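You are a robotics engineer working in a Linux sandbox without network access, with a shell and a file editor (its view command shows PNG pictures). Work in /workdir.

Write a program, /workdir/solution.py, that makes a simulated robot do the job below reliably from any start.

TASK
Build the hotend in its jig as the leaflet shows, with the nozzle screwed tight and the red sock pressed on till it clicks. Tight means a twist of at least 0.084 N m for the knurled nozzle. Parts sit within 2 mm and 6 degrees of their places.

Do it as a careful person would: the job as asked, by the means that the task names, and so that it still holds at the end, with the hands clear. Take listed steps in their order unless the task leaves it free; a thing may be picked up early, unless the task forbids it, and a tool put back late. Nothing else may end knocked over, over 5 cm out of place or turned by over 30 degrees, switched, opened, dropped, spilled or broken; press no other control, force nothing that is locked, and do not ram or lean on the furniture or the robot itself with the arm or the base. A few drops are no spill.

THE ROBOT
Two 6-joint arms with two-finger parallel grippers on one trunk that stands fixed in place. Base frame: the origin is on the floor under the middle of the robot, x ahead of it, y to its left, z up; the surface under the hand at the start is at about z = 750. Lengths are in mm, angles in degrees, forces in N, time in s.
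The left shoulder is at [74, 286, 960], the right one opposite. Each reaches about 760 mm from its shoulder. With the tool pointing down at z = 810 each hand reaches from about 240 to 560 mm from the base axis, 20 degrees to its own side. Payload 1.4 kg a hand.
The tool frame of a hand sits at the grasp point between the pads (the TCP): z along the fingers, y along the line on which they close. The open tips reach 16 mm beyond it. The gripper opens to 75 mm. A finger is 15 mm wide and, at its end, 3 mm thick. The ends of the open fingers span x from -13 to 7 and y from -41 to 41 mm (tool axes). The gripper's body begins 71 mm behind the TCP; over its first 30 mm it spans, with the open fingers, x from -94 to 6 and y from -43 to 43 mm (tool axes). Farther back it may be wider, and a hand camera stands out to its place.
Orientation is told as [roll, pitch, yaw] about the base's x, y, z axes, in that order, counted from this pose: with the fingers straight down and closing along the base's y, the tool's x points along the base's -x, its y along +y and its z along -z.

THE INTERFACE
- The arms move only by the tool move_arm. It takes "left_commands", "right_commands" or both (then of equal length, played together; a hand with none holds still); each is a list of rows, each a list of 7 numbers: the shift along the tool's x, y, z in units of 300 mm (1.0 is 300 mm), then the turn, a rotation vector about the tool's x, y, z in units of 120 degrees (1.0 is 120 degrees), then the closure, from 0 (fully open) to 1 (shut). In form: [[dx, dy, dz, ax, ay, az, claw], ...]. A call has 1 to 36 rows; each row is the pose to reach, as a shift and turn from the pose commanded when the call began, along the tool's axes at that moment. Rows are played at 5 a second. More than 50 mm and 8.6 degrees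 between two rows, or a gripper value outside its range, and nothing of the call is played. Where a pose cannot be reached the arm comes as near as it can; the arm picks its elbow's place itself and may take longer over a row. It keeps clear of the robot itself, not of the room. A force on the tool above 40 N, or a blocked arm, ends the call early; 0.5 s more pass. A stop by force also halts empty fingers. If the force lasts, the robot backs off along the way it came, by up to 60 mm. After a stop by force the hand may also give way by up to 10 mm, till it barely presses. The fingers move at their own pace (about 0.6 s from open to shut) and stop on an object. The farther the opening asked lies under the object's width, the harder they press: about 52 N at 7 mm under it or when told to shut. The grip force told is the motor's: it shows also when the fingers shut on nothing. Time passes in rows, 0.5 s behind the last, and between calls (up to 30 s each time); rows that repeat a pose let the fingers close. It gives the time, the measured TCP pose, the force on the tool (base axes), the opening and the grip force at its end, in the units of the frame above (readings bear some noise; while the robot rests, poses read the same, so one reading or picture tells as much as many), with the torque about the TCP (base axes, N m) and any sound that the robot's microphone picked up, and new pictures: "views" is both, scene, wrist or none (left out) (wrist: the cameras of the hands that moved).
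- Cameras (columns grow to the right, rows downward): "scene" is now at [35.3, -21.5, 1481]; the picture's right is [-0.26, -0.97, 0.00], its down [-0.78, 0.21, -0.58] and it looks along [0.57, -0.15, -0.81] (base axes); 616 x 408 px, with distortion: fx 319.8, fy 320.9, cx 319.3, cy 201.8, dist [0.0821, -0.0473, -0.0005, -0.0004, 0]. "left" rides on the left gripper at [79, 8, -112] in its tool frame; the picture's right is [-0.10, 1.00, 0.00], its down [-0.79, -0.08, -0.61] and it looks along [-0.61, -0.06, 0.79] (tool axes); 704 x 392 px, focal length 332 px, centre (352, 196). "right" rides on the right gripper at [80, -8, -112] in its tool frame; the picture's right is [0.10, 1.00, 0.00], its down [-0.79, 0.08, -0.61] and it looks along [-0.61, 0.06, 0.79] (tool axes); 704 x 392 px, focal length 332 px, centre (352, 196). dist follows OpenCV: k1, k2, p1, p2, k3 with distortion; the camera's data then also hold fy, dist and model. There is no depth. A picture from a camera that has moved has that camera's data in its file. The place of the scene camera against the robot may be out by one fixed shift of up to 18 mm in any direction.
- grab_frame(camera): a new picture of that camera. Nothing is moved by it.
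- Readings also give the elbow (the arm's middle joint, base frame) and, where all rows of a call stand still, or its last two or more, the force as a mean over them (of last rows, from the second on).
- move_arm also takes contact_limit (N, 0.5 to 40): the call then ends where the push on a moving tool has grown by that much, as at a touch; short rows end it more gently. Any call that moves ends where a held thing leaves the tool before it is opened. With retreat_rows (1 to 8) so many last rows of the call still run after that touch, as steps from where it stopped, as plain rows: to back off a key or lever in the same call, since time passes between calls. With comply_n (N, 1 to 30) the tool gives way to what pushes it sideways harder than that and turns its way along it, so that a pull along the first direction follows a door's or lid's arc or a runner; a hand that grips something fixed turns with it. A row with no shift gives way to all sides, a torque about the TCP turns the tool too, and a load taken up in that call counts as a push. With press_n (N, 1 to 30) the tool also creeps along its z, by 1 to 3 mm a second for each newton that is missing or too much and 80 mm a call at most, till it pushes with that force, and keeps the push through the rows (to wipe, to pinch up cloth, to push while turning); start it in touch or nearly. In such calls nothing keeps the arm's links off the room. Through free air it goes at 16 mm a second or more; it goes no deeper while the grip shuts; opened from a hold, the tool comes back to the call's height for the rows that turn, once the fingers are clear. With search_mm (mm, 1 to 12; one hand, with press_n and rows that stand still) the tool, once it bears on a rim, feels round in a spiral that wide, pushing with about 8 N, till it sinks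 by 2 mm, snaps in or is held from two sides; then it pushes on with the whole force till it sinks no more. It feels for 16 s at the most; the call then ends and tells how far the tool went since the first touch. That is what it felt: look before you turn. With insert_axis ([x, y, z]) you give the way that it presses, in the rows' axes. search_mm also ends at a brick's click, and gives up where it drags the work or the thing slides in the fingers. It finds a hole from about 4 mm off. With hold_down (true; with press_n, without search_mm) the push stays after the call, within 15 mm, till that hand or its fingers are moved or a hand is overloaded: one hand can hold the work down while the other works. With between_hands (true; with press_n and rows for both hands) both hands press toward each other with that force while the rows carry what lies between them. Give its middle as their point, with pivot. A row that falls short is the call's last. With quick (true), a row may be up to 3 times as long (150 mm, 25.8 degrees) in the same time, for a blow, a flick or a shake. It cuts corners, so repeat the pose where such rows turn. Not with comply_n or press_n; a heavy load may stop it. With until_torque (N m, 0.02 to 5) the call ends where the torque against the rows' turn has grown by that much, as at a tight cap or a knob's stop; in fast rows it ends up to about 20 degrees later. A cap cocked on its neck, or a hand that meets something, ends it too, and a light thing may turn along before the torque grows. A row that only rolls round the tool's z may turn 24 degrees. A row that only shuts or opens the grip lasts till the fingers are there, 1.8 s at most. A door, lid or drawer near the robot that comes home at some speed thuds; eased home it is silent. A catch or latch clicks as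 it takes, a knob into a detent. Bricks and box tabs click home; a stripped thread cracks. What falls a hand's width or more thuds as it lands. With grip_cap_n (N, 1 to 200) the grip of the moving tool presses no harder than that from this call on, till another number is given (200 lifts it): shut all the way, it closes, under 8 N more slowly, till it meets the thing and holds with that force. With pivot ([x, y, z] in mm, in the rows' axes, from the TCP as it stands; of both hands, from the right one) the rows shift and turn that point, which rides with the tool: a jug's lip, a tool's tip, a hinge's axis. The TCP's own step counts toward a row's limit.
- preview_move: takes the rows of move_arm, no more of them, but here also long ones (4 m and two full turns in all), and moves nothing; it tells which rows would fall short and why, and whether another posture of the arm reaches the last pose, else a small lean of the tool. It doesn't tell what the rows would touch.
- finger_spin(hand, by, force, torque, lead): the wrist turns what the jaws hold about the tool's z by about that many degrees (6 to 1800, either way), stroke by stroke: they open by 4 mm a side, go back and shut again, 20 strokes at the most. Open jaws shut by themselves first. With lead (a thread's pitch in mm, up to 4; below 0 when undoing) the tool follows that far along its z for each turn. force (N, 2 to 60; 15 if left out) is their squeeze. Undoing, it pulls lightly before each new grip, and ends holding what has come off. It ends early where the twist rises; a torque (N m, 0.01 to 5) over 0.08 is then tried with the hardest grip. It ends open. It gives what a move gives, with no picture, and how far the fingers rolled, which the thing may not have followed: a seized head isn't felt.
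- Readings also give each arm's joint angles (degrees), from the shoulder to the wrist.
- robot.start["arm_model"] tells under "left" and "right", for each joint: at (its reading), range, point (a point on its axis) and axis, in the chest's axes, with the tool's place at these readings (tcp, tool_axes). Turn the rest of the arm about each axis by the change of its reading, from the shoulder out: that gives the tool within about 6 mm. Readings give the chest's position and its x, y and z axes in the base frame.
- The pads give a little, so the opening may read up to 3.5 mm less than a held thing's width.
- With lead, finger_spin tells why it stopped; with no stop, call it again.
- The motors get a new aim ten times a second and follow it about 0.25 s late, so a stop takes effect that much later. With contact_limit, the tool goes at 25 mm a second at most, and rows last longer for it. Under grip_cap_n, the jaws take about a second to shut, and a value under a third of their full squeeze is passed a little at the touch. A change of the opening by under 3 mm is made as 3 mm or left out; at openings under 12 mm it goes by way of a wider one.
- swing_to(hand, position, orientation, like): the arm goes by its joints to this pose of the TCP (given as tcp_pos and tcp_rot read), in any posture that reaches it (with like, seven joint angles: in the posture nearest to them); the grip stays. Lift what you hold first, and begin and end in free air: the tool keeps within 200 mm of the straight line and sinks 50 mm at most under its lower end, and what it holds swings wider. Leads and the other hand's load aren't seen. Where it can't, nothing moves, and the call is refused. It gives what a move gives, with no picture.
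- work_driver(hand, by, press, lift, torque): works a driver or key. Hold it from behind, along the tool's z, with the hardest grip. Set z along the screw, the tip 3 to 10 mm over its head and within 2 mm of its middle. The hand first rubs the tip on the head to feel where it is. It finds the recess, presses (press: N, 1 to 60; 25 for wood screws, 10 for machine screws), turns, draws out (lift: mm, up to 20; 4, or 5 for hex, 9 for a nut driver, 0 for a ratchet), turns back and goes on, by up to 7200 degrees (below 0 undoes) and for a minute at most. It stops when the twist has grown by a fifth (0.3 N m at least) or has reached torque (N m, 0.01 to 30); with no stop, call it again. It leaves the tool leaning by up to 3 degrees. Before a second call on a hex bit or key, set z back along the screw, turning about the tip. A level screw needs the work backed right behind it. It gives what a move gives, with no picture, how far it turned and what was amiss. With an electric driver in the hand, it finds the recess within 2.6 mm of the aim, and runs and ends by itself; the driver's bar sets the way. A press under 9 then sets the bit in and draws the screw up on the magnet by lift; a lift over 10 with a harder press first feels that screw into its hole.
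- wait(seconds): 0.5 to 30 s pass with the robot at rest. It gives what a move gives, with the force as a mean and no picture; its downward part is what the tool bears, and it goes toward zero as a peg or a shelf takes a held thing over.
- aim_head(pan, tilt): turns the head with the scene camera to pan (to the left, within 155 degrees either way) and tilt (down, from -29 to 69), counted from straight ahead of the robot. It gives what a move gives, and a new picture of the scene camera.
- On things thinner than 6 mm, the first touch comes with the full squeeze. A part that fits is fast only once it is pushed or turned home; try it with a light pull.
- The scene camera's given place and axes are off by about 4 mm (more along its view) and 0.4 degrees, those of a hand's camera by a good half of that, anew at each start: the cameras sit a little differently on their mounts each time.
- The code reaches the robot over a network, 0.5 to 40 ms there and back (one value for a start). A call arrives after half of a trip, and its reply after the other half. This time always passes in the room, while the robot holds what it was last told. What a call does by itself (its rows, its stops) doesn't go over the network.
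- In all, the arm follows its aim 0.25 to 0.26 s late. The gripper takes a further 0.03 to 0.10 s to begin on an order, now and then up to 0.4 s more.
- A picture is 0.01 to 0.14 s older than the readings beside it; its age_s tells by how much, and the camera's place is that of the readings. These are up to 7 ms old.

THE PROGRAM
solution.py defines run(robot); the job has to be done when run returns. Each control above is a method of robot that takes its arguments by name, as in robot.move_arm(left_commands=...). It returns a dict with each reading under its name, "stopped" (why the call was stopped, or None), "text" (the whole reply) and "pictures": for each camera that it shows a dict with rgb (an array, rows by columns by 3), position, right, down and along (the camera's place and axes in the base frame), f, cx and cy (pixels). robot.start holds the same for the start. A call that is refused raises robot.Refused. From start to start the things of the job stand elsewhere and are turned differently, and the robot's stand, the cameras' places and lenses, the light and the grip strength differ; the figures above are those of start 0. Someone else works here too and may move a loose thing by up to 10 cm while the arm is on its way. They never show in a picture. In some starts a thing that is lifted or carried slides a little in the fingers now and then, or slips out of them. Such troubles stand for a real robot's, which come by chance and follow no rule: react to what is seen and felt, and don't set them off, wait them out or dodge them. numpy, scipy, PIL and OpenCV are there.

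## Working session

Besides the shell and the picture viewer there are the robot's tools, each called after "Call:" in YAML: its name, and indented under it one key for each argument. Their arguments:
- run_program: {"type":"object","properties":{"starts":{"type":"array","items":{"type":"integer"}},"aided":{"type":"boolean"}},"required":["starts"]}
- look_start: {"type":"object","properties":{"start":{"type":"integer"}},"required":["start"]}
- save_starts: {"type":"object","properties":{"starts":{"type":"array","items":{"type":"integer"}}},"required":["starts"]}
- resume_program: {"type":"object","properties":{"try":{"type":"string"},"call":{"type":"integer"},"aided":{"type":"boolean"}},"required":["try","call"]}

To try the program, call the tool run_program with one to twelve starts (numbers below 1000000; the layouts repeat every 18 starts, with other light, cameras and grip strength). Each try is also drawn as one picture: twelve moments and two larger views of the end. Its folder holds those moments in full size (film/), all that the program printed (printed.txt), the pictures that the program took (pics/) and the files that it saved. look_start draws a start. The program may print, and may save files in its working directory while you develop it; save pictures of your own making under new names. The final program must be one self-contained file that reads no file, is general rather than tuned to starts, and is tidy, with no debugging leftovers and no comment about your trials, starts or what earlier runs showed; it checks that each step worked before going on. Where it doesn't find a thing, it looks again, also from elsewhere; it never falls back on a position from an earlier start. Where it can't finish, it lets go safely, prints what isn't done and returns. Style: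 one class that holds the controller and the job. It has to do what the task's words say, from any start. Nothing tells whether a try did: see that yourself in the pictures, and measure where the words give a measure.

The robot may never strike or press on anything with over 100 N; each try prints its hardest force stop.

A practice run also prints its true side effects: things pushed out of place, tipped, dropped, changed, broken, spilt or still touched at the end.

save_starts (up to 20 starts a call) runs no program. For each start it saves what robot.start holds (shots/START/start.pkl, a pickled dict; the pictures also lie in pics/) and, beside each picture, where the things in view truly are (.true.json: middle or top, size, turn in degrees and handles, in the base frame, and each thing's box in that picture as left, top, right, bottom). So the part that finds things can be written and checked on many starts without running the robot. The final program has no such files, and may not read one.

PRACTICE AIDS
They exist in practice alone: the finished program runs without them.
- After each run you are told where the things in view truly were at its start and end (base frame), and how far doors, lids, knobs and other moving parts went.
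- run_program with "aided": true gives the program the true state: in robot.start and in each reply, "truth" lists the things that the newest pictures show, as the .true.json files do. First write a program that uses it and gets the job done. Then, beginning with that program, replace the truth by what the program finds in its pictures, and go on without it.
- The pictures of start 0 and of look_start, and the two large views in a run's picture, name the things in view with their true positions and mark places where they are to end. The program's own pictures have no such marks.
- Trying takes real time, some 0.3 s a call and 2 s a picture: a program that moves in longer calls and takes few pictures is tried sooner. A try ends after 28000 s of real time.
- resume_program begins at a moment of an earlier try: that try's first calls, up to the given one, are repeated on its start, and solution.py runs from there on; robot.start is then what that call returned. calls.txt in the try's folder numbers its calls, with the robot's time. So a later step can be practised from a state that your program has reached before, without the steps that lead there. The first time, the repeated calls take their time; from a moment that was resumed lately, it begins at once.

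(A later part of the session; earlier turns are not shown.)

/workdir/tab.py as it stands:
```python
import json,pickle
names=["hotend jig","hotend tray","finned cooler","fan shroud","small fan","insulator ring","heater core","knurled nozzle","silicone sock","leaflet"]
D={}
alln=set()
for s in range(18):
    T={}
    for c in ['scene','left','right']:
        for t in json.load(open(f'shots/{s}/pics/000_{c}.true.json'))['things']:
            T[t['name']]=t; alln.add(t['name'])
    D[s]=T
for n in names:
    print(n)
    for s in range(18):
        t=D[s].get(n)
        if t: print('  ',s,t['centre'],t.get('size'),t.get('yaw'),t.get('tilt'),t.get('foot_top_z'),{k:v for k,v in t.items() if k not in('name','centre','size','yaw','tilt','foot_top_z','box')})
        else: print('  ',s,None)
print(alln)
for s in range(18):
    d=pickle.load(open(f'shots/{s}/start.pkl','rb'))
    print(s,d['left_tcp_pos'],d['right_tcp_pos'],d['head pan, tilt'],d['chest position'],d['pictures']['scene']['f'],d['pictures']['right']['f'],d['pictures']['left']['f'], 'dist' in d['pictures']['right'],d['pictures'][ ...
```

```bash
cd /workdir; mkdir -p v; cat > mont.py <<'E'
import pickle,cv2,numpy as np,sys
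ims=[]
for s in range(18):
    d=pickle.load(open(f'shots/{s}/start.pkl','rb'))
    im=d['pictures']['scene']['rgb'][:,:,::-1].copy()
    cv2.putText(im,str(s),(5,25),0,0.9,(0,0,255),2)
    ims.append(im)
for k in range(3):
    a=ims[k*6:k*6+6]
    cv2.imwrite(f'v/m{k}.png',np.vstack([np.hstack(a[:3]),np.hstack(a[3:])]))
E
python3 mont.py
```

```text
(no output)
```

View /workdir/v/m0.png

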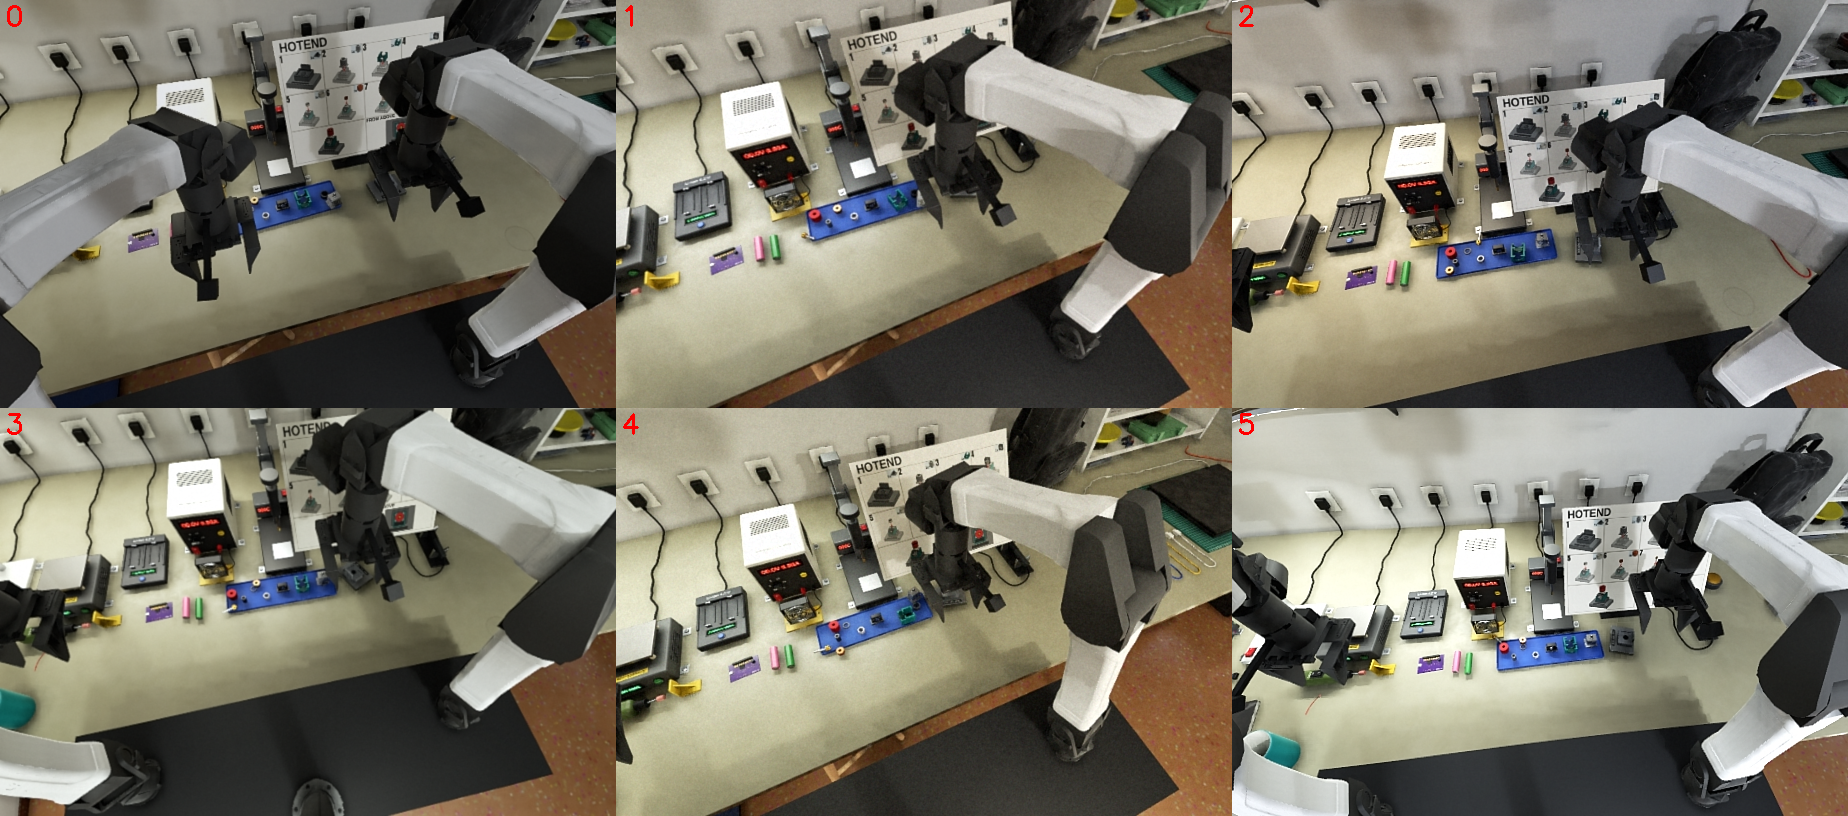

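View /workdir/v/m1.png

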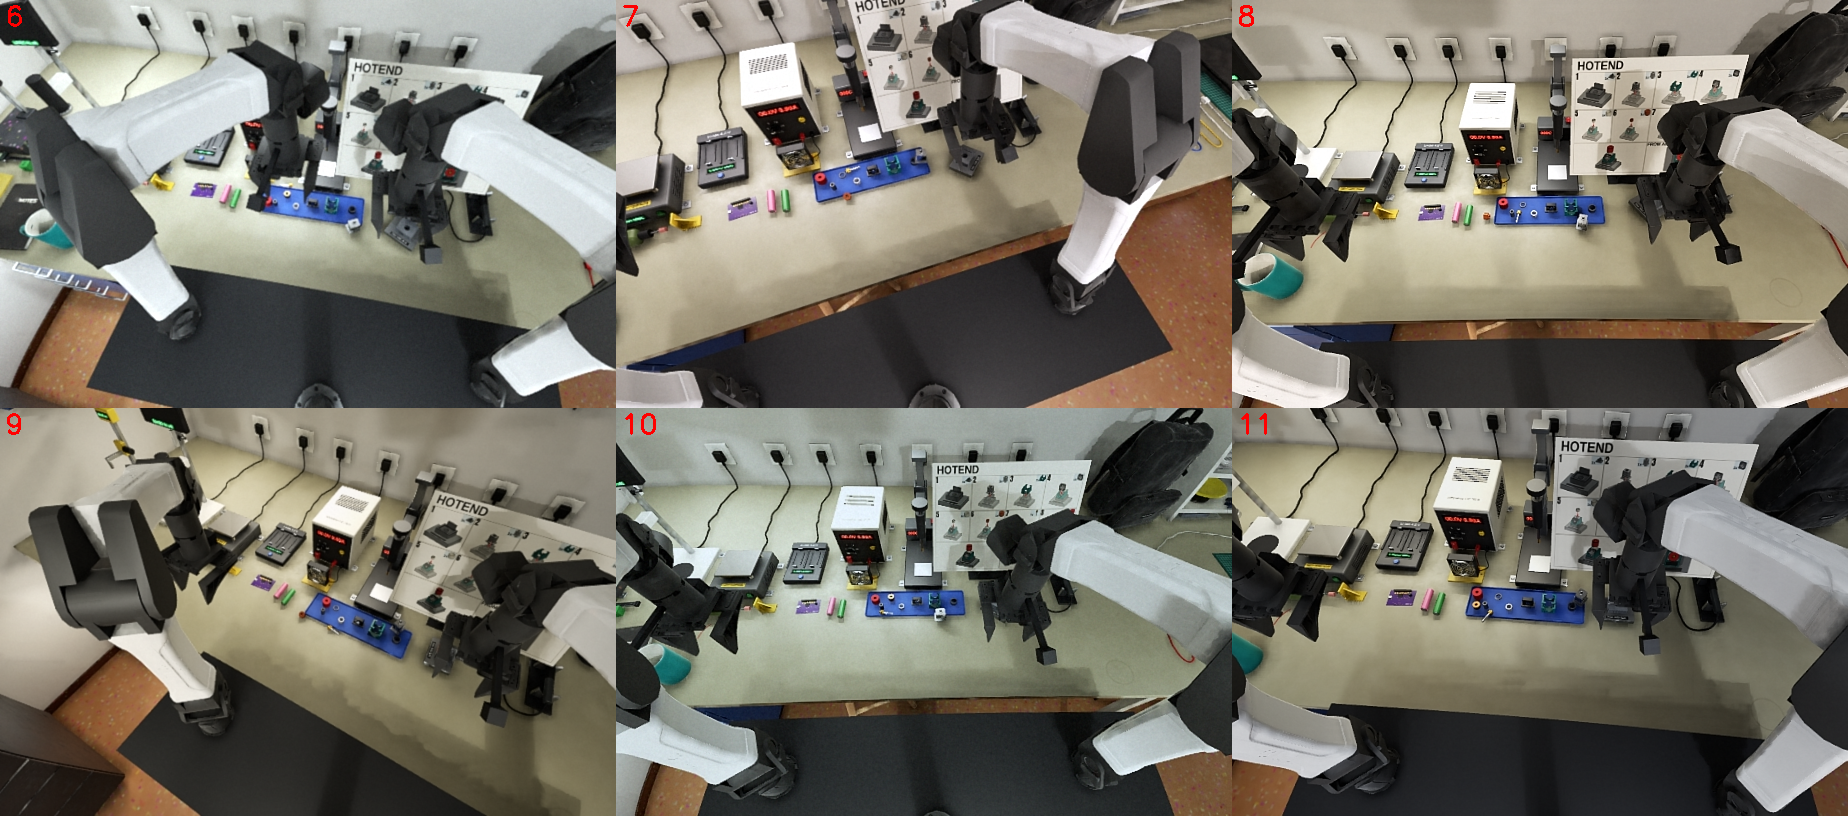

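View /workdir/v/m2.png

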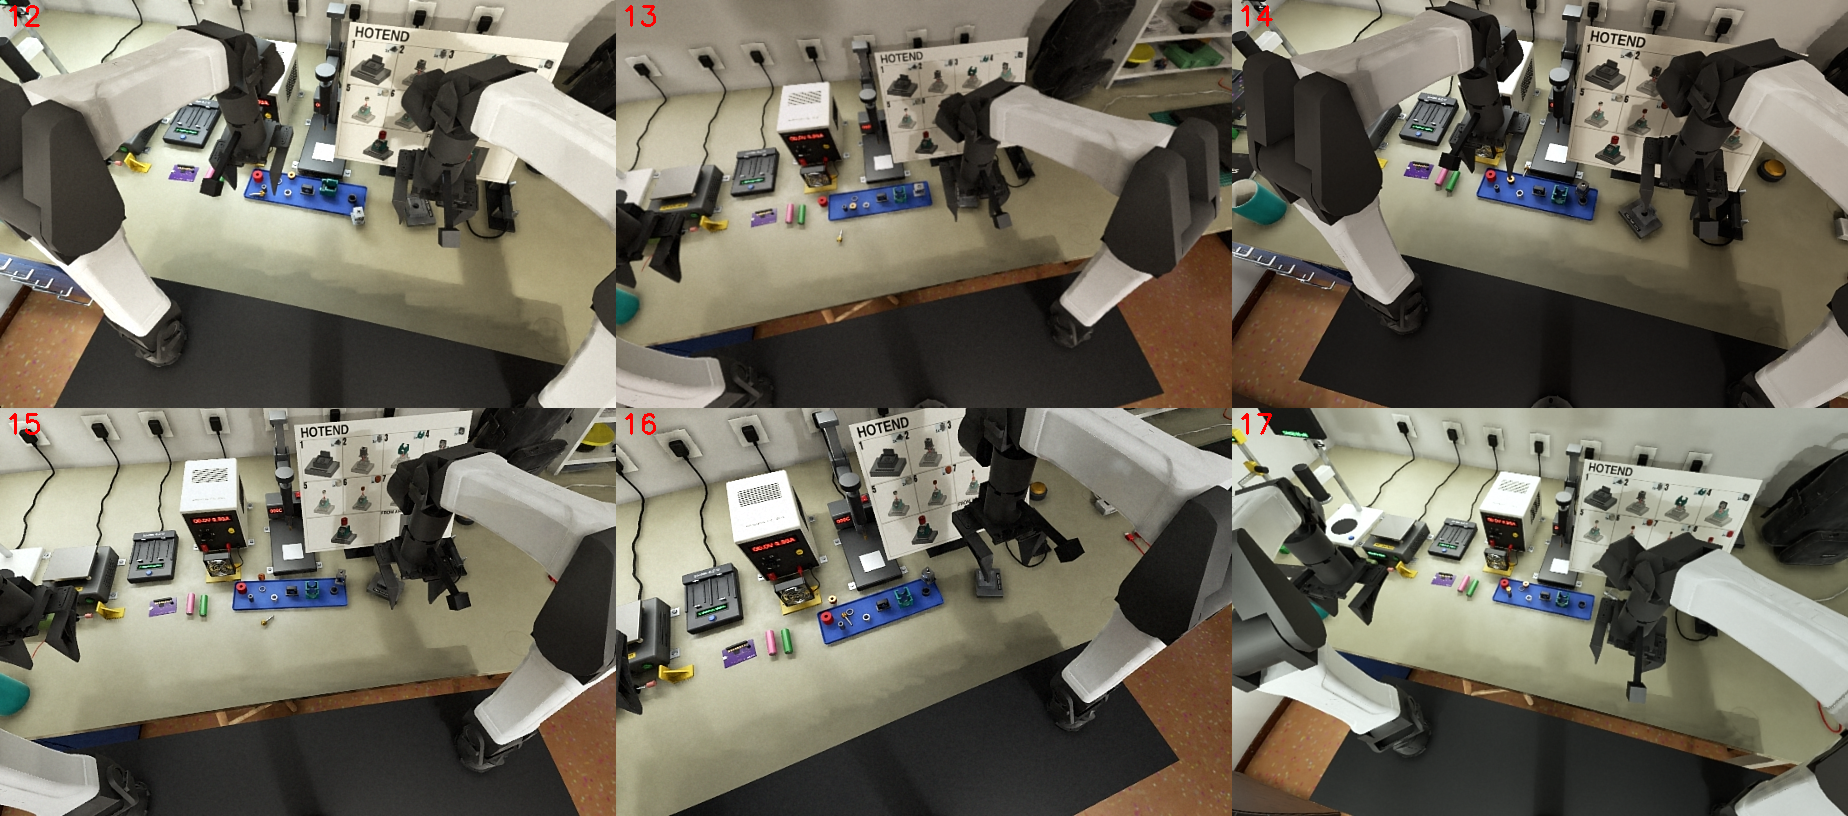

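```bash
cd /workdir; cat > solution.py <<'E'
import numpy as np, os, pickle, json
from scipy.spatial.transform import Rotation as Rot
R0=np.diag([-1.,1,-1])
def rpy2R(r): return Rot.from_euler('xyz',r,degrees=True).as_matrix()@R0
def run(robot):
    print(os.getcwd(), os.listdir('.'), os.path.exists('/workdir/tab.py'))
    print([a for a in dir(robot) if not a.startswith('_')])
    s=robot.start
    print(s.keys()); print(s.get('truth'))
    cmd={h:(np.array(s[h+'_tcp_pos']),rpy2R(s[h+'_tcp_rot'])) for h in('left','right')}
    log=[]
    def go(h,p,rpy,claw=0,views='wrist'):
        p0,Ra=cmd[h]; Rb=rpy2R(rpy); p=np.array(p,float)
        d=Ra.T@(p-p0); rv=Rot.from_matrix(Ra.T@Rb).as_rotvec(degrees=True)
        n=int(max(1,np.ceil(np.linalg.norm(d)/30),np.ceil(np.linalg.norm(rv)/7)))
        rows=[[*(d*k/n/300),*(rv*k/n/120),claw] for k in range(1,n+1)]
        rows+= [rows[-1]]*2
        r=robot.move_arm(**{h+'_commands':[[float(x) for x in q] for q in rows]},views=views)
        cmd[h]=(p,Rb)
        print('GO',h,p,rpy); print(r['text'])
        log.append(r)
        return r
    go('left',[300,300,1000],[0,0,0],views='none')
    go('right',[450,-200,1000],[0,-35,0])
    go('right',[480,-315,1000],[0,-35,0])
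    go('right',[480,-430,1000],[0,-35,0])
    go('right',[500,-430,900],[0,-35,0])
    go('right',[500,-315,900],[0,-35,0])
    go('right',[500,-200,900],[0,-35,0])
    go('right',[500,-348,850],[0,0,0])
    go('right',[490,-191,850],[0,0,0])
    go('right',[510,-90,830],[0,0,0])
    go('right',[500,30,840],[0,0,0],views='both')
    print(log[-1].get('truth'))
    pickle.dump(log,open('log.pkl','wb'))
E
```

```text
(no output)
```

Call:
run_program:
  starts: [0]
  aided: true

```text
start 0: the program ran to its end; ended at 20 s after 11 calls; force stops 0; side effects: none; picture: runs/003_start0/film.png
truly, at the start (base frame, mm): hotend jig middle [517.0, -348.0, 772.0], turned -83.0 degrees; finned cooler middle [503.0, -191.0, 778.0], turned -74.0 degrees; fan shroud middle [535.0, -112.0, 767.0], turned -86.0 degrees; small fan middle [531.0, -55.0, 769.0], turned -86.0 degrees; insulator ring middle [512.0, -6.0, 759.0], turned -86.0 degrees; heater core middle [564.0, 15.0, 762.0], turned 80.0 degrees; knurled nozzle middle [506.0, 57.0, 776.0], turned -86.0 degrees; silicone sock middle [538.0, 87.0, 765.0], turned -86.0 degrees; battery cell middle [510.0, 190.0, 759.0], turned 0.0 degrees; hotend tray middle [531.0, -50.0, 763.0], turned -86.0 degrees; battery cell middle [520.0, 225.0, 759.0], turned 0.0 degrees; test fan middle [619.0, 140.0, 792.0], turned to 0.0 degrees (shut 0.0, open 360.0); leaflet middle [676.0, -315.0, 919.0], turned -90.0 degrees; pasted board middle [525.0, 300.0, 756.0], turned -86.0 degrees
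truly, at the end (base frame, mm): hotend jig middle [517.0, -348.0, 772.0], turned -83.0 degrees; finned cooler middle [503.0, -191.0, 778.0], turned -74.0 degrees; fan shroud middle [535.0, -112.0, 767.0], turned -86.0 degrees; small fan middle [531.0, -55.0, 769.0], turned -86.0 degrees; insulator ring middle [512.0, -6.0, 759.0], turned -86.0 degrees; heater core middle [564.0, 15.0, 762.0], turned 80.0 degrees; knurled nozzle middle [506.0, 57.0, 776.0], turned -86.0 degrees; silicone sock middle [538.0, 87.0, 765.0], turned -86.0 degrees; hotend tray middle [531.0, -50.0, 763.0], turned -86.0 degrees; insert press knob middle [716.0, -70.0, 980.0], slid to -0.0 (shut 0.0, open 75.0); test fan middle [619.0, 140.0, 792.0], turned to 0.0 degrees (shut 0.0, open 360.0); leaflet middle [676.0, -315.0, 919.0], turned -90.0 degrees; bench power supply output button middle [705.0, 98.0, 835.0], slid to -0.0 (shut 0.0, open 3.0); battery cell middle [510.0, 190.0, 759.0], turned 0.0 degrees; bench power supply volts dial middle [699.0, 172.0, 825.0], turned to 0.0 degrees (shut 0.0, open 180.0); battery cell middle [520.0, 225.0, 759.0], turned 0.0 degrees
truly, parts that move: test fan turns from 0 (shut) to 360 (open) degrees: 0 at the start, 0 to 0 on the way, 0 at the end; reflow hot plate start button slides from 0 (shut) to 3 (open) mm: -0 at the start, -0 to -0 on the way, -0 at the end; cell charger test button slides from 0 (shut) to 3 (open) mm: -0 at the start, -0 to -0 on the way, -0 at the end; insert press knob slides from 0 (shut) to 75 (open) mm: -0 at the start, -0 to -0 on the way, -0 at the end; heat insert press power switch turns from -7 (shut) to 7 (open) degrees: -7 at the start, -7 to -7 on the way, -7 at the end; bench power supply volts dial turns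 from 0 (shut) to 180 (open) degrees: 0 at the start, 0 to 0 on the way, 0 at the end; bench power supply output button slides from 0 (shut) to 3 (open) mm: -0 at the start, -0 to -0 on the way, -0 at the end
d pan, tilt: [-14.8, 54.2]
[{'name': 'hotend jig', 'centre': [517.0, -348.0, 772.0], 'size': [90.0, 70.0, 45.0], 'yaw': -83.0, 'tilt': 0, 'foot_top_z': [750.0, 795.0]}, {'name': 'finned cooler', 'centre': [503.0, -191.0, 778.0], 'size': [36.0, 30.0, 48.0], 'yaw': -74.0, 'tilt': 0, 'foot_top_z': [754.0, 802.0]}, {'name': 'fan shroud', 'centre': [535.0, -112.0, 767.0], 'size': [37.0, 42.0, 27.0], 'yaw': -86.0, 'tilt': 0, 'foot_top_z': [754.0, 781.0]}, {'name': 'small fan', 'centre': [531.0, -55.0, 769.0], 'size': [30.0, 10.0, 30.0], 'yaw': -86.0, 'tilt': 1, 'foot_top_z': [754.0, 784.0]}, {'name': 'insulator ring', 'centre': [512.0, -6.0, 759.0], 'size': [18.0, 18.0, 10.0], 'yaw': -86.0, 'tilt': 0, 'foot_top_z': [754.0, 764.0]}, {'name': 'heater core', 'centre': [564.0, 15.0, 762.0], 'size': [20.0, 20.0, 16.0], 'yaw': 80.0, 'tilt': 5, 'foot_top_z': [753.0, 771.0]}, {'name': 'knurled nozzle', 'centre': [506.0, 57.0, 776.0], 'size': [13.0, 13.0, 44.0], 'yaw': -86.0, 'tilt': 0, 'foot_top_z': [754.0, 798.0]}, {'name': 'silicone sock', 'centre': [538.0, 87.0, 765.0], 'size': [26.0, 26.0, 22.0], 'yaw': -86.0, 'tilt': 0, 'foot_top_z': [754.0, 776.0]}, {'name': 'hotend tray', 'centre': [531.0, -50.0, 763.0], 'size': [320.0, 96.0, 26.0], 'yaw': -86.0, 'tilt': 0, 'foot_top_z': [750.0, 776.0]}, {'name': 'insert press knob', 'centre': [716.0, -70.0, 980.0], 'handles': [[660.0, -70.0, 1034.0]], 'moves': 'slides', 'axis': [0.0, 0.0, -1.0], 'now': -0.0, 'shut_open': [0.0, 75.0]}, {'name': 'test fan', 'centre': [619.0, 140.0, 792.0], 'moves': 'turns', 'axis': [-1.0, 0.0, 0.0], 'pivot':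 [627.0, 140.0, 792.0], 'now': 0.0, 'shut_open': [0.0, 360.0]}, {'name': 'leaflet', 'centre': [676.0, -315.0, 919.0], 'size': [420.0, 143.0, 338.0], 'yaw': -90.0, 'tilt': 0, 'foot_top_z': [750.0, 1088.0]}, {'name': 'bench power supply output button', 'centre': [705.0, 98.0, 835.0], 'handles': [[703.0, 98.0, 835.0]], 'moves': 'slides', 'axis': [1.0, 0.0, 0.0], 'now': -0.0, 'shut_open': [0.0, 3.0]}, {'name': 'battery cell', 'centre': [510.0, 190.0, 759.0], 'size': [65.0, 18.0, 17.0], 'yaw': 0.0, 'tilt': 0, 'foot_top_z': [750.0, 767.0]}, {'name': 'bench power supply volts dial', 'centre': [699.0, 172.0, 825.0], 'handles': [[694.0, 172.0, 825.0]], 'moves': 'turns', 'axis': [1.0, 0.0, 0.0], 'pivot': [708.0, 172.0, 825.0], 'now': 0.0, 'shut_open': [0.0, 180.0]}, {'name': 'battery cell', 'centre': [520.0, 225.0, 759.0], 'size': [65.0, 18.0, 17.0], 'yaw': 0.0, 'tilt': 0, 'foot_top_z': [750.0, 767.0]}]
```

```bash
cd /workdir; ls -R runs/003_start0; cat runs/003_start0/calls.txt; cut -c1-400 runs/003_start0/printed.txt | grep -v '^left\|chest\|head pan' | head -150
```

```text
runs/003_start0:
calls.txt
film
film.png
log.pkl
pics
printed.txt
solution.py

runs/003_start0/film:
00_0s.png
01_0s.png
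02_7s.png
03_7s.png
04_12s.png
05_12s.png
06_18s.png
07_18s.png
08_20s.png
09_20s.png
10_20s.png
11_20s.png

runs/003_start0/pics:
000_left.json
000_left.png
000_right.json
000_right.png
000_scene.json
000_scene.png
002_right.json
002_right.png
003_right.json
003_right.png
005_right.json
005_right.png
006_right.json
006_right.png
007_right.json
007_right.png
009_right.json
009_right.png
010_right.json
010_right.png
011_right.json
011_right.png
013_right.json
013_right.png
014_right.json
014_right.png
014_scene.json
014_scene.png
1 2.8 s move_arm
2 4.9 s move_arm
3 6.6 s move_arm
4 8.3 s move_arm
5 10.1 s move_arm
6 11.8 s move_arm
7 13.5 s move_arm
8 15.6 s move_arm
9 17.8 s move_arm
10 19.1 s move_arm
11 19.8 s move_arm
/workdir/runs/003_start0 ['.link', 'solution.py', 'printed.txt', 'pics'] True
['Refused', 'start']
[{'name': 'hotend jig', 'centre': [517.0, -348.0, 772.0], 'size': [90.0, 70.0, 45.0], 'yaw': -83.0, 'tilt': 0, 'foot_top_z': [750.0, 795.0]}, {'name': 'finned cooler', 'centre': [503.0, -191.0, 778.0], 'size': [36.0, 30.0, 48.0], 'yaw': -74.0, 'tilt': 0, 'foot_top_z': [754.0, 802.0]}, {'name': 'fan shroud', 'centre': [535.0, -112.0, 767.0], 'size': [37.0, 42.0, 27.0], 'yaw': -86.0, 'tilt': 0, 'foo
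GO left [ 300.  300. 1000.] [0, 0, 0]
time: 2.8
right_tcp_pos: [292.1, -264.9, 1004.8]
right_tcp_rot: [0.4, -0.4, 0.0]
right_force: [-0.5, -0.5, -0.2]
right_mean force: [0.33, -0.06, 0.03]
right_torque: [0.01, -0.02, -0.01]
right_width: 75.0
right_finger_force: 0.2
right_joint angles: [7.0, 1.1, 0.0, 97.8, 80.7, 89.6, 7.0]
right_elbow: [85.0, -297.0, 1223.9]
GO right [ 450. -200. 1000.] [0, -35, 0]
time: 4.9
right_tcp_pos: [448.4, -201.0, 1006.0]
right_tcp_rot: [0.3, -35.2, 0.0]
right_force: [-0.8, -1.0, 1.4]
right_mean force: [-1.16, -1.13, 1.12]
right_torque: [0.0, 0.07, 0.08]
right_width: 75.0
right_finger_force: 0.0
right_joint angles: [16.6, 6.3, 0.0, 96.0, 43.5, 99.2, 13.7]
right_elbow: [107.0, -285.8, 1222.1]
right joints allow a turn about the tool's z of: [100.0, -130.0]
GO right [ 480. -315. 1000.] [0, -35, 0]
time: 6.6
right_tcp_pos: [476.3, -314.6, 998.9]
right_tcp_rot: [-0.1, -34.7, -0.5]
right_force: [-4.3, 1.0, -1.7]
right_mean force: [-5.52, 0.41, -2.63]
right_torque: [-0.02, 0.03, -0.06]
right_width: 75.0
right_finger_force: 0.1
right_joint angles: [-2.2, 9.6, 0.0, 93.9, 41.8, 89.1, -1.5]
right_elbow: [124.0, -301.9, 1220.0]
right joints allow a turn about the tool's z of: [120.0, -120.0]
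GO right [ 480. -430. 1000.] [0, -35, 0]
time: 8.3
right_tcp_pos: [478.2, -430.9, 1001.1]
right_tcp_rot: [-0.3, -35.3, -0.3]
right_force: [-4.4, 3.0, -2.2]
right_mean force: [-5.88, 2.73, -3.28]
right_torque: [-0.04, -0.02, -0.03]
right_width: 75.0
right_finger_force: 0.0
right_joint angles: [-19.9, 14.8, 0.0, 87.0, 44.4, 79.1, -16.2]
right_elbow: [141.8, -330.0, 1215.0]
right joints allow a turn about the tool's z of: [140.0, -100.0]
GO right [ 500. -430.  900.] [0, -35, 0]
time: 10.1
right_tcp_pos: [500.8, -432.6, 907.5]
right_tcp_rot: [-0.3, -35.6, 0.2]
right_force: [-0.5, -0.1, 2.1]
right_mean force: [-0.2, -0.46, 1.89]
right_torque: [0.0, 0.09, 0.04]
right_width: 75.0
right_finger_force: 0.1
right_joint angles: [-19.2, 22.2, 0.0, 98.9, 24.8, 79.1, -15.9]
right_elbow: [172.9, -338.9, 1204.0]
right joints allow a turn about the tool's z of: [140.0, -100.0]
GO right [ 500. -315.  900.] [0, -35, 0]
time: 11.8
right_tcp_pos: [500.8, -314.5, 896.1]
right_tcp_rot: [0.3, -34.3, 0.1]
right_force: [4.5, -0.5, 0.1]
right_mean force: [4.77, -0.52, 0.4]
right_torque: [0.03, 0.08, 0.04]
right_width: 75.0
right_finger_force: 0.1
right_joint angles: [-2.3, 19.1, 0.0, 105.6, 21.1, 88.4, -2.0]
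right_elbow: [166.0, -304.1, 1209.0]
right joints allow a turn about the tool's z of: [120.0, -120.0]
GO right [ 500. -200.  900.] [0, -35, 0]
time: 13.5
right_tcp_pos: [499.6, -198.9, 902.0]
right_tcp_rot: [0.4, -35.6, 0.1]
right_force: [-7.8, -2.7, -1.2]
right_mean force: [-5.84, -1.72, -1.0]
right_torque: [0.03, -0.08, 0.08]
right_width: 75.0
right_finger_force: 0.0
right_joint angles: [14.7, 20.3, 0.0, 102.9, 22.0, 98.0, 12.0]
right_elbow: [168.1, -272.1, 1208.1]
right joints allow a turn about the tool's z of: [110.0, -130.0]
GO right [ 500. -348.  850.] [0, 0, 0]
time: 15.6
right_tcp_pos: [500.9, -347.5, 852.4]
right_tcp_rot: [0.0, -0.5, -0.3]
right_force: [-12.1, 2.2, -1.3]
right_mean force: [-9.3, 0.87, -1.16]
right_torque: [-0.04, -0.06, -0.09]
right_width: 75.0
right_finger_force: 0.0
right_joint angles: [-5.6, 54.0, 0.0, 54.7, 70.7, 90.0, -5.3]
right_elbow: [293.2, -322.9, 1114.9]
right joints allow a turn about the tool's z of: [120.0, -110.0]
GO right [ 490. -191.  850.] [0, 0, 0]
time: 17.8
right_tcp_pos: [491.0, -191.2, 852.9]
right_tcp_rot: [0.4, -0.7, 0.1]
right_force: [-6.4, -1.3, -0.4]
right_mean force: [-5.48, -1.04, -0.48]
right_torque: [0.04, -0.07, 0.04]
right_width: 75.0
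right_finger_force: 0.0
right_joint angles: [12.8, 53.8, 0.0, 55.0, 70.5, 89.8, 12.7]
right_elbow: [287.0, -248.0, 1116.0]
right joints allow a turn about the tool's z of: [100.0, -130.0]
GO right [510. -90. 830.] [0, 0, 0]
time: 19.1
right_tcp_pos: [526.2, -102.7, 839.5]
right_tcp_rot: [2.5, -5.6, 0.0]
right_force: [-5.3, -1.9, -0.3]
right_torque: [0.22, -0.59, 0.04]
right_width: 75.0
right_finger_force: 0.0
right_joint angles: [21.0, 74.1, 0.0, 18.1, 81.6, 89.6, 20.9]
right_elbow: [316.2, -202.1, 1032.1]
right hand out of reach, approached as far as the arm can: row 4 (row 4: joint 4 at its end (1 is at the shoulder); short by 22.0 mm and 0.0 degrees)
right joints allow a turn about the tool's z of: [90.0, -10.0]
GO right [500.  30. 840.] [0, 0, 0]
time: 19.8
right_tcp_pos: [520.0, -100.2, 826.1]
right_tcp_rot: [1.8, -3.8, 0.0]
right_force: [0.8, -0.5, -1.3]
right_torque: [0.27, -0.45, 0.05]
right_width: 75.0
right_finger_force: 0.0
right_joint angles: [21.6, 77.9, 0.0, 13.6, 84.3, 89.8, 21.5]
right_elbow: [319.0, -198.0, 1015.1]
right hand out of reach, approached as far as the arm can: row 1 (row 1: joint 4 at its end (1 is at the shoulder); short by 19.0 mm and 0.0 degrees)
right joints allow a turn about the tool's z of: [90.0, -10.0]
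[{'name': 'hotend jig', 'centre': [517.0, -348.0, 772.0], 'size': [90.0, 70.0, 45.0], 'yaw': -83.0, 'tilt': 0, 'foot_top_z': [750.0, 795.0]}, {'name': 'finned cooler', 'centre': [503.0, -191.0, 778.0], 'size': [36.0, 30.0, 48.0], 'yaw': -74.0, 'tilt': 0, 'foot_top_z': [754.0, 802.0]}, {'name': 'fan shroud', 'centre': [535.0, -112.0, 767.0], 'size': [37.0, 42.0, 27.0], 'yaw': -86.0, 'tilt': 0, 'foo
```

View /workdir/runs/003_start0/film.png

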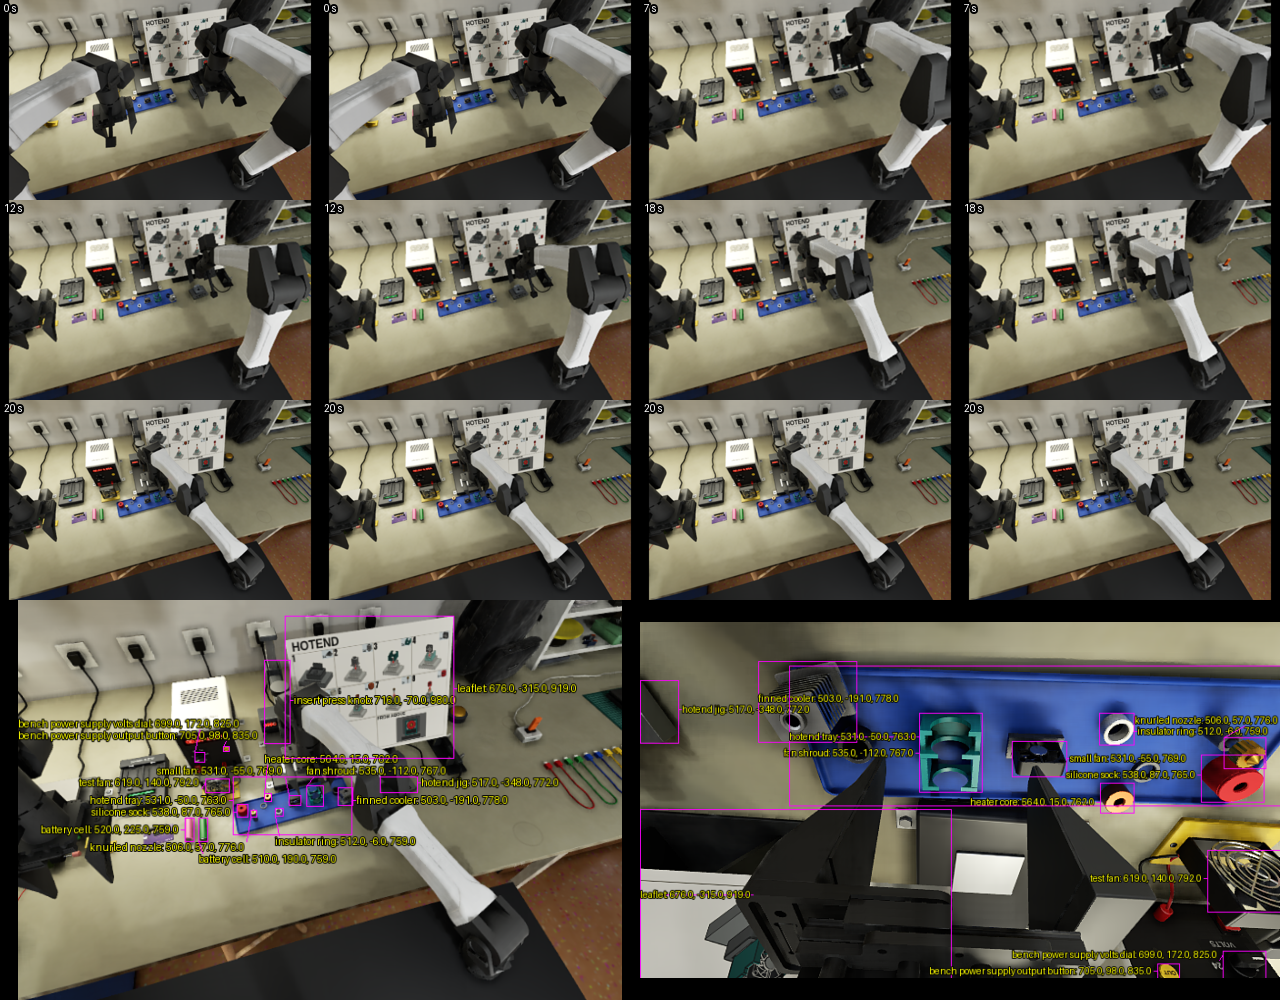

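```bash
cd /workdir; python3 -c "
import cv2,numpy as np
P='runs/003_start0/pics/'
f=lambda n: cv2.rotate(cv2.imread(P+n+'_right.png'),cv2.ROTATE_180)
cv2.imwrite('v/a.png',np.vstack([np.hstack([f('002'),f('003')]),np.hstack([f('005'),f('006')]),np.hstack([f('007'),f('009')])]))
"
```

```text
(no output)
```

View /workdir/v/a.png

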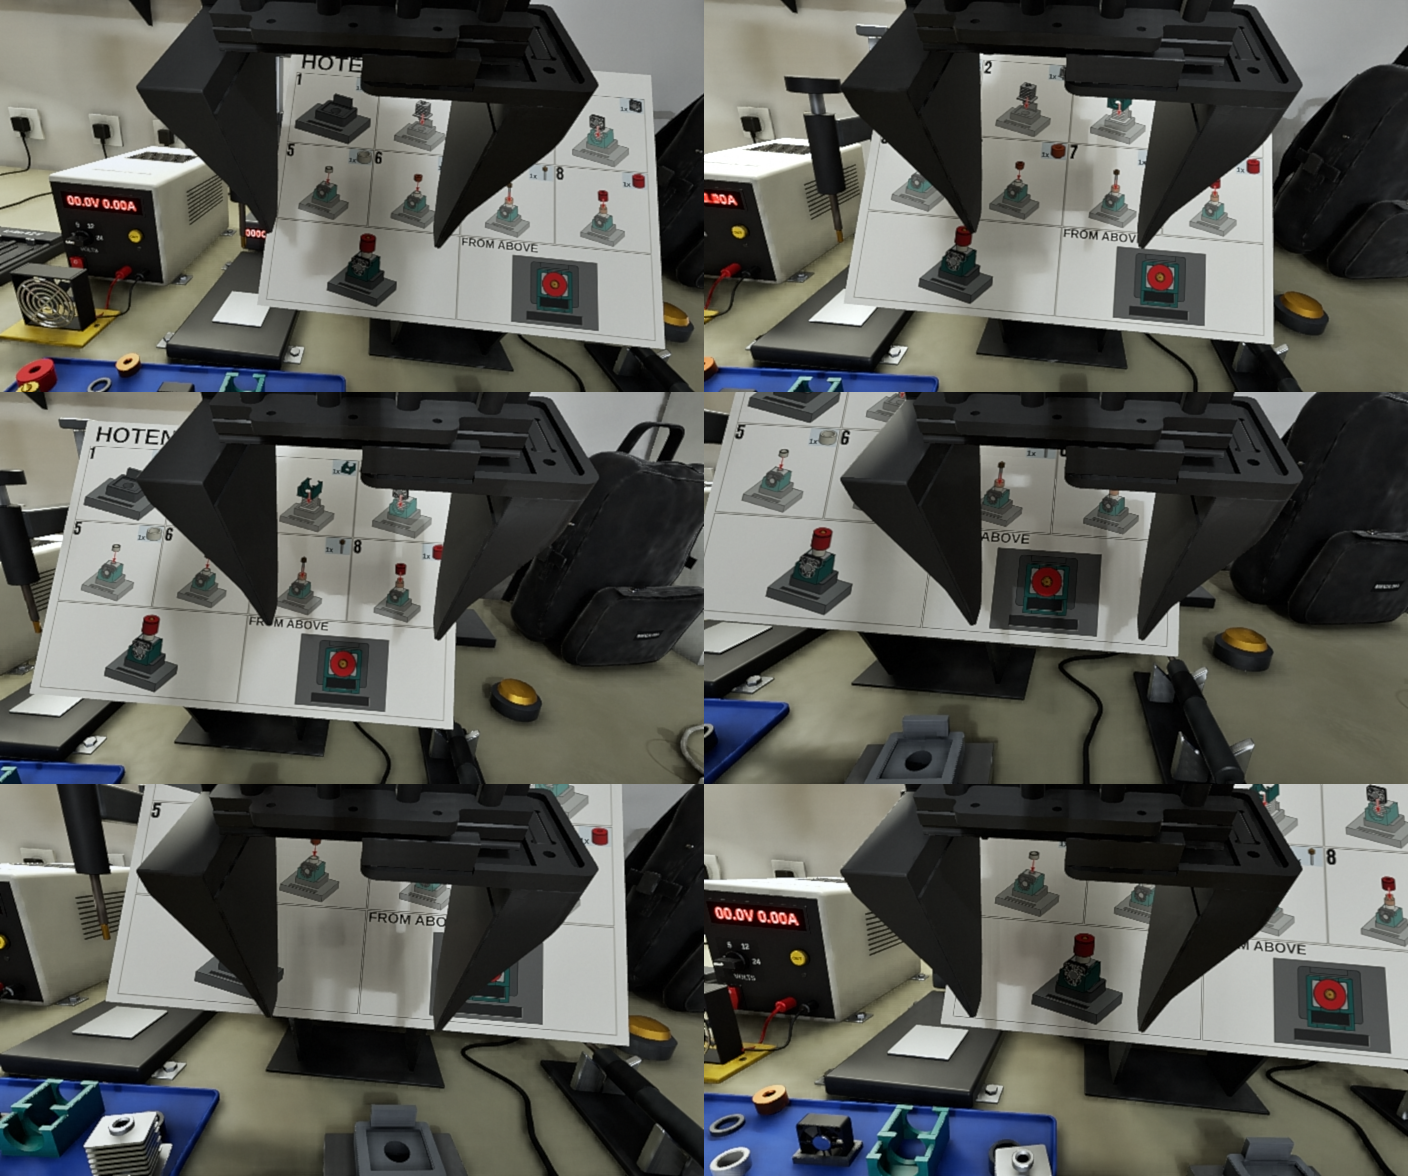

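```bash
cd /workdir; cat > kin.py <<'E'
import numpy as np, pickle
from scipy.spatial.transform import Rotation as Rot
R0=np.diag([-1.,1,-1])
def rpy2R(r): return Rot.from_euler('xyz',r,degrees=True).as_matrix()@R0
def R2rpy(R): return Rot.from_matrix(R@R0).as_euler('xyz',degrees=True)
IDX=[0,1,3,4,5,6]
def rod(a,t):
    K=np.array([[0,-a[2],a[1]],[a[2],0,-a[0]],[-a[1],a[0],0]])
    return np.eye(3)+np.sin(t)*K+(1-np.cos(t))*K@K
class Arm:
    def __init__(s,m,chest):
        s.at=np.array(m['at'])[IDX]; s.rng=np.array(m['range'])[IDX]
        s.pt=np.array(m['point'])[IDX]+chest; ax=np.array(m['axis'])[IDX]; s.ax=ax/np.linalg.norm(ax,axis=1)[:,None]
        s.tcp=np.array(m['tcp'])+chest; s.R=Rot.from_matrix(np.array(m['tool_axes']).T).as_matrix()
    def fk(s,q,full=False):
        R=np.eye(3); t=np.zeros(3); P=[];A=[]
        for i in range(6):
            P.append(R@s.pt[i]+t); A.append(R@s.ax[i])
            Ri=rod(s.ax[i],np.radians(q[i]-s.at[i])); t=t+R@(s.pt[i]-Ri@s.pt[i]); R=R@Ri
        p=R@s.tcp+t
        if full: return p,R@s.R,np.array(P),np.array(A)
        return p,R@s.R
    def ik(s,p,R,q0=None,it=40):
        q=np.array(s.at if q0 is None else q0,float)
        for _ in range(it):
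            pp,RR,P,A=s.fk(q,True)
            e=np.r_[p-pp,200*Rot.from_matrix(R@RR.T).as_rotvec()]
            if np.linalg.norm(e)<0.02: break
            J=np.vstack([np.cross(A,pp-P).T,200*A.T])
            dq=np.linalg.solve(J.T@J+4*np.eye(6),J.T@e); dq*=min(1,0.4/np.abs(dq).max())
            q=np.clip(q+np.degrees(dq),s.rng[:,0],s.rng[:,1])
        return q,np.linalg.norm(e)
if __name__=='__main__':
    d=pickle.load(open('shots/0/start.pkl','rb'))
    A={h:Arm(d['arm_model'][h],np.array(d['chest position'])) for h in('left','right')}
    for r in pickle.load(open('runs/003_start0/log.pkl','rb')):
        q=np.array(r['right_joint angles'])[IDX]; p,R=A['right'].fk(q)
        print(np.round(p-r['right_tcp_pos'],1),np.round(R2rpy(R)-r['right_tcp_rot'],2))
    a=A['right']
    p,R,P,Ax=a.fk(np.array([0,0,0,90,90,90,0])[IDX],True); print(p,R,P,Ax,sep='\n')
    for z in (770,810,850,890):
      for pitch in (0,-10,-20,-30,-45):
        row=[]
        for yaw in (0,30,60,90,120):
            best=0;q=None
            for r in range(350,750,5):
                RR=Rot.from_euler('y',pitch,degrees=True).as_matrix()@rpy2R([0,0,yaw])
                q,e=a.ik(np.array([60+r,-300,z]),RR,q)
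                if e<0.5: best=r
            row.append(best)
        print(z,pitch,row)
E
python3 kin.py
```

```text
[-0.3 -0.1 -0.2] [ 0.05  0.05 -0.  ]
[-0.  -0.2  0.3] [ 0.03 -0.07 -0.04]
[ 0.2  0.  -0.2] [-0.03 -0.02  0.12]
[-0.2  0.1  0. ] [ 0.   -0.02  0.01]
[-0.3 -0.1 -0.5] [ 0.09 -0.   -0.08]
[-0.5 -0.1 -0.3] [-0.05  0.06  0.02]
[ 0.1 -0.3 -0.1] [ 0.09  0.   -0.07]
[0.  0.1 0.2] [-0.05 -0.1  -0.  ]
[-0.2 -0.4 -0. ] [-0.05  0.06 -0.  ]
[ 0.  -0.3  0. ] [ 0.1  -0.05 -0.01]
[-0.2  0.2  0.1] [-0.07 -0.04  0.05]
[ 280.88954697 -300.03134826 1043.55200084]
[[-9.99999994e-01  4.77361191e-05  9.50055527e-05]
 [ 4.77426289e-05  9.99999997e-01  6.85194736e-05]
 [-9.50022815e-05  6.85240090e-05 -9.99999993e-01]]
[[  59.9        -300.          918.9       ]
 [  79.85712021 -299.94209714  959.8       ]
 [  79.88608654 -299.9830761  1223.75190373]
 [ 324.84430683 -299.93850167 1283.77213633]
 [ 364.37832984 -300.04567502 1209.77335568]
 [ 324.85470853 -299.9789644  1174.46770587]]
[[ 0.00000000e+00  0.00000000e+00  1.00000000e+00]
 [-8.71676427e-06  1.00000000e+00  0.00000000e+00]
 [-8.71676427e-06  1.00000000e+00 -2.14229145e-19]
 [-8.71676427e-06  1.00000000e+00 -3.17712593e-19]
 [-9.99999995e-01 -8.71676423e-06 -9.47934705e-05]
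 [ 1.00022464e-04  1.14886743e-04 -9.99999988e-01]]
770 0 [490, 495, 510, 530, 550]
770 -10 [530, 535, 550, 570, 595]
770 -20 [570, 580, 590, 615, 635]
770 -30 [615, 620, 635, 650, 670]
770 -45 [675, 675, 685, 700, 715]
810 0 [480, 490, 505, 525, 545]
810 -10 [525, 530, 545, 565, 590]
810 -20 [565, 570, 585, 610, 630]
810 -30 [610, 615, 630, 650, 670]
810 -45 [670, 675, 685, 700, 720]
850 0 [470, 480, 495, 515, 535]
850 -10 [515, 520, 535, 560, 580]
850 -20 [560, 565, 580, 600, 625]
850 -30 [600, 605, 620, 645, 665]
850 -45 [665, 670, 680, 700, 715]
890 0 [455, 460, 475, 500, 520]
890 -10 [500, 510, 525, 545, 570]
890 -20 [545, 550, 570, 590, 615]
890 -30 [590, 595, 610, 635, 655]
890 -45 [655, 660, 675, 690, 710]
```

```bash
cd /workdir; python3 -c "
import cv2,numpy as np
P='runs/003_start0/pics/'
f=lambda n: cv2.rotate(cv2.imread(P+n+'_right.png'),cv2.ROTATE_180)
cv2.imwrite('v/a.png',np.vstack([np.hstack([f('010'),f('011')]),np.hstack([f('013'),f('014')])]))
"
```

```text
(no output)
```

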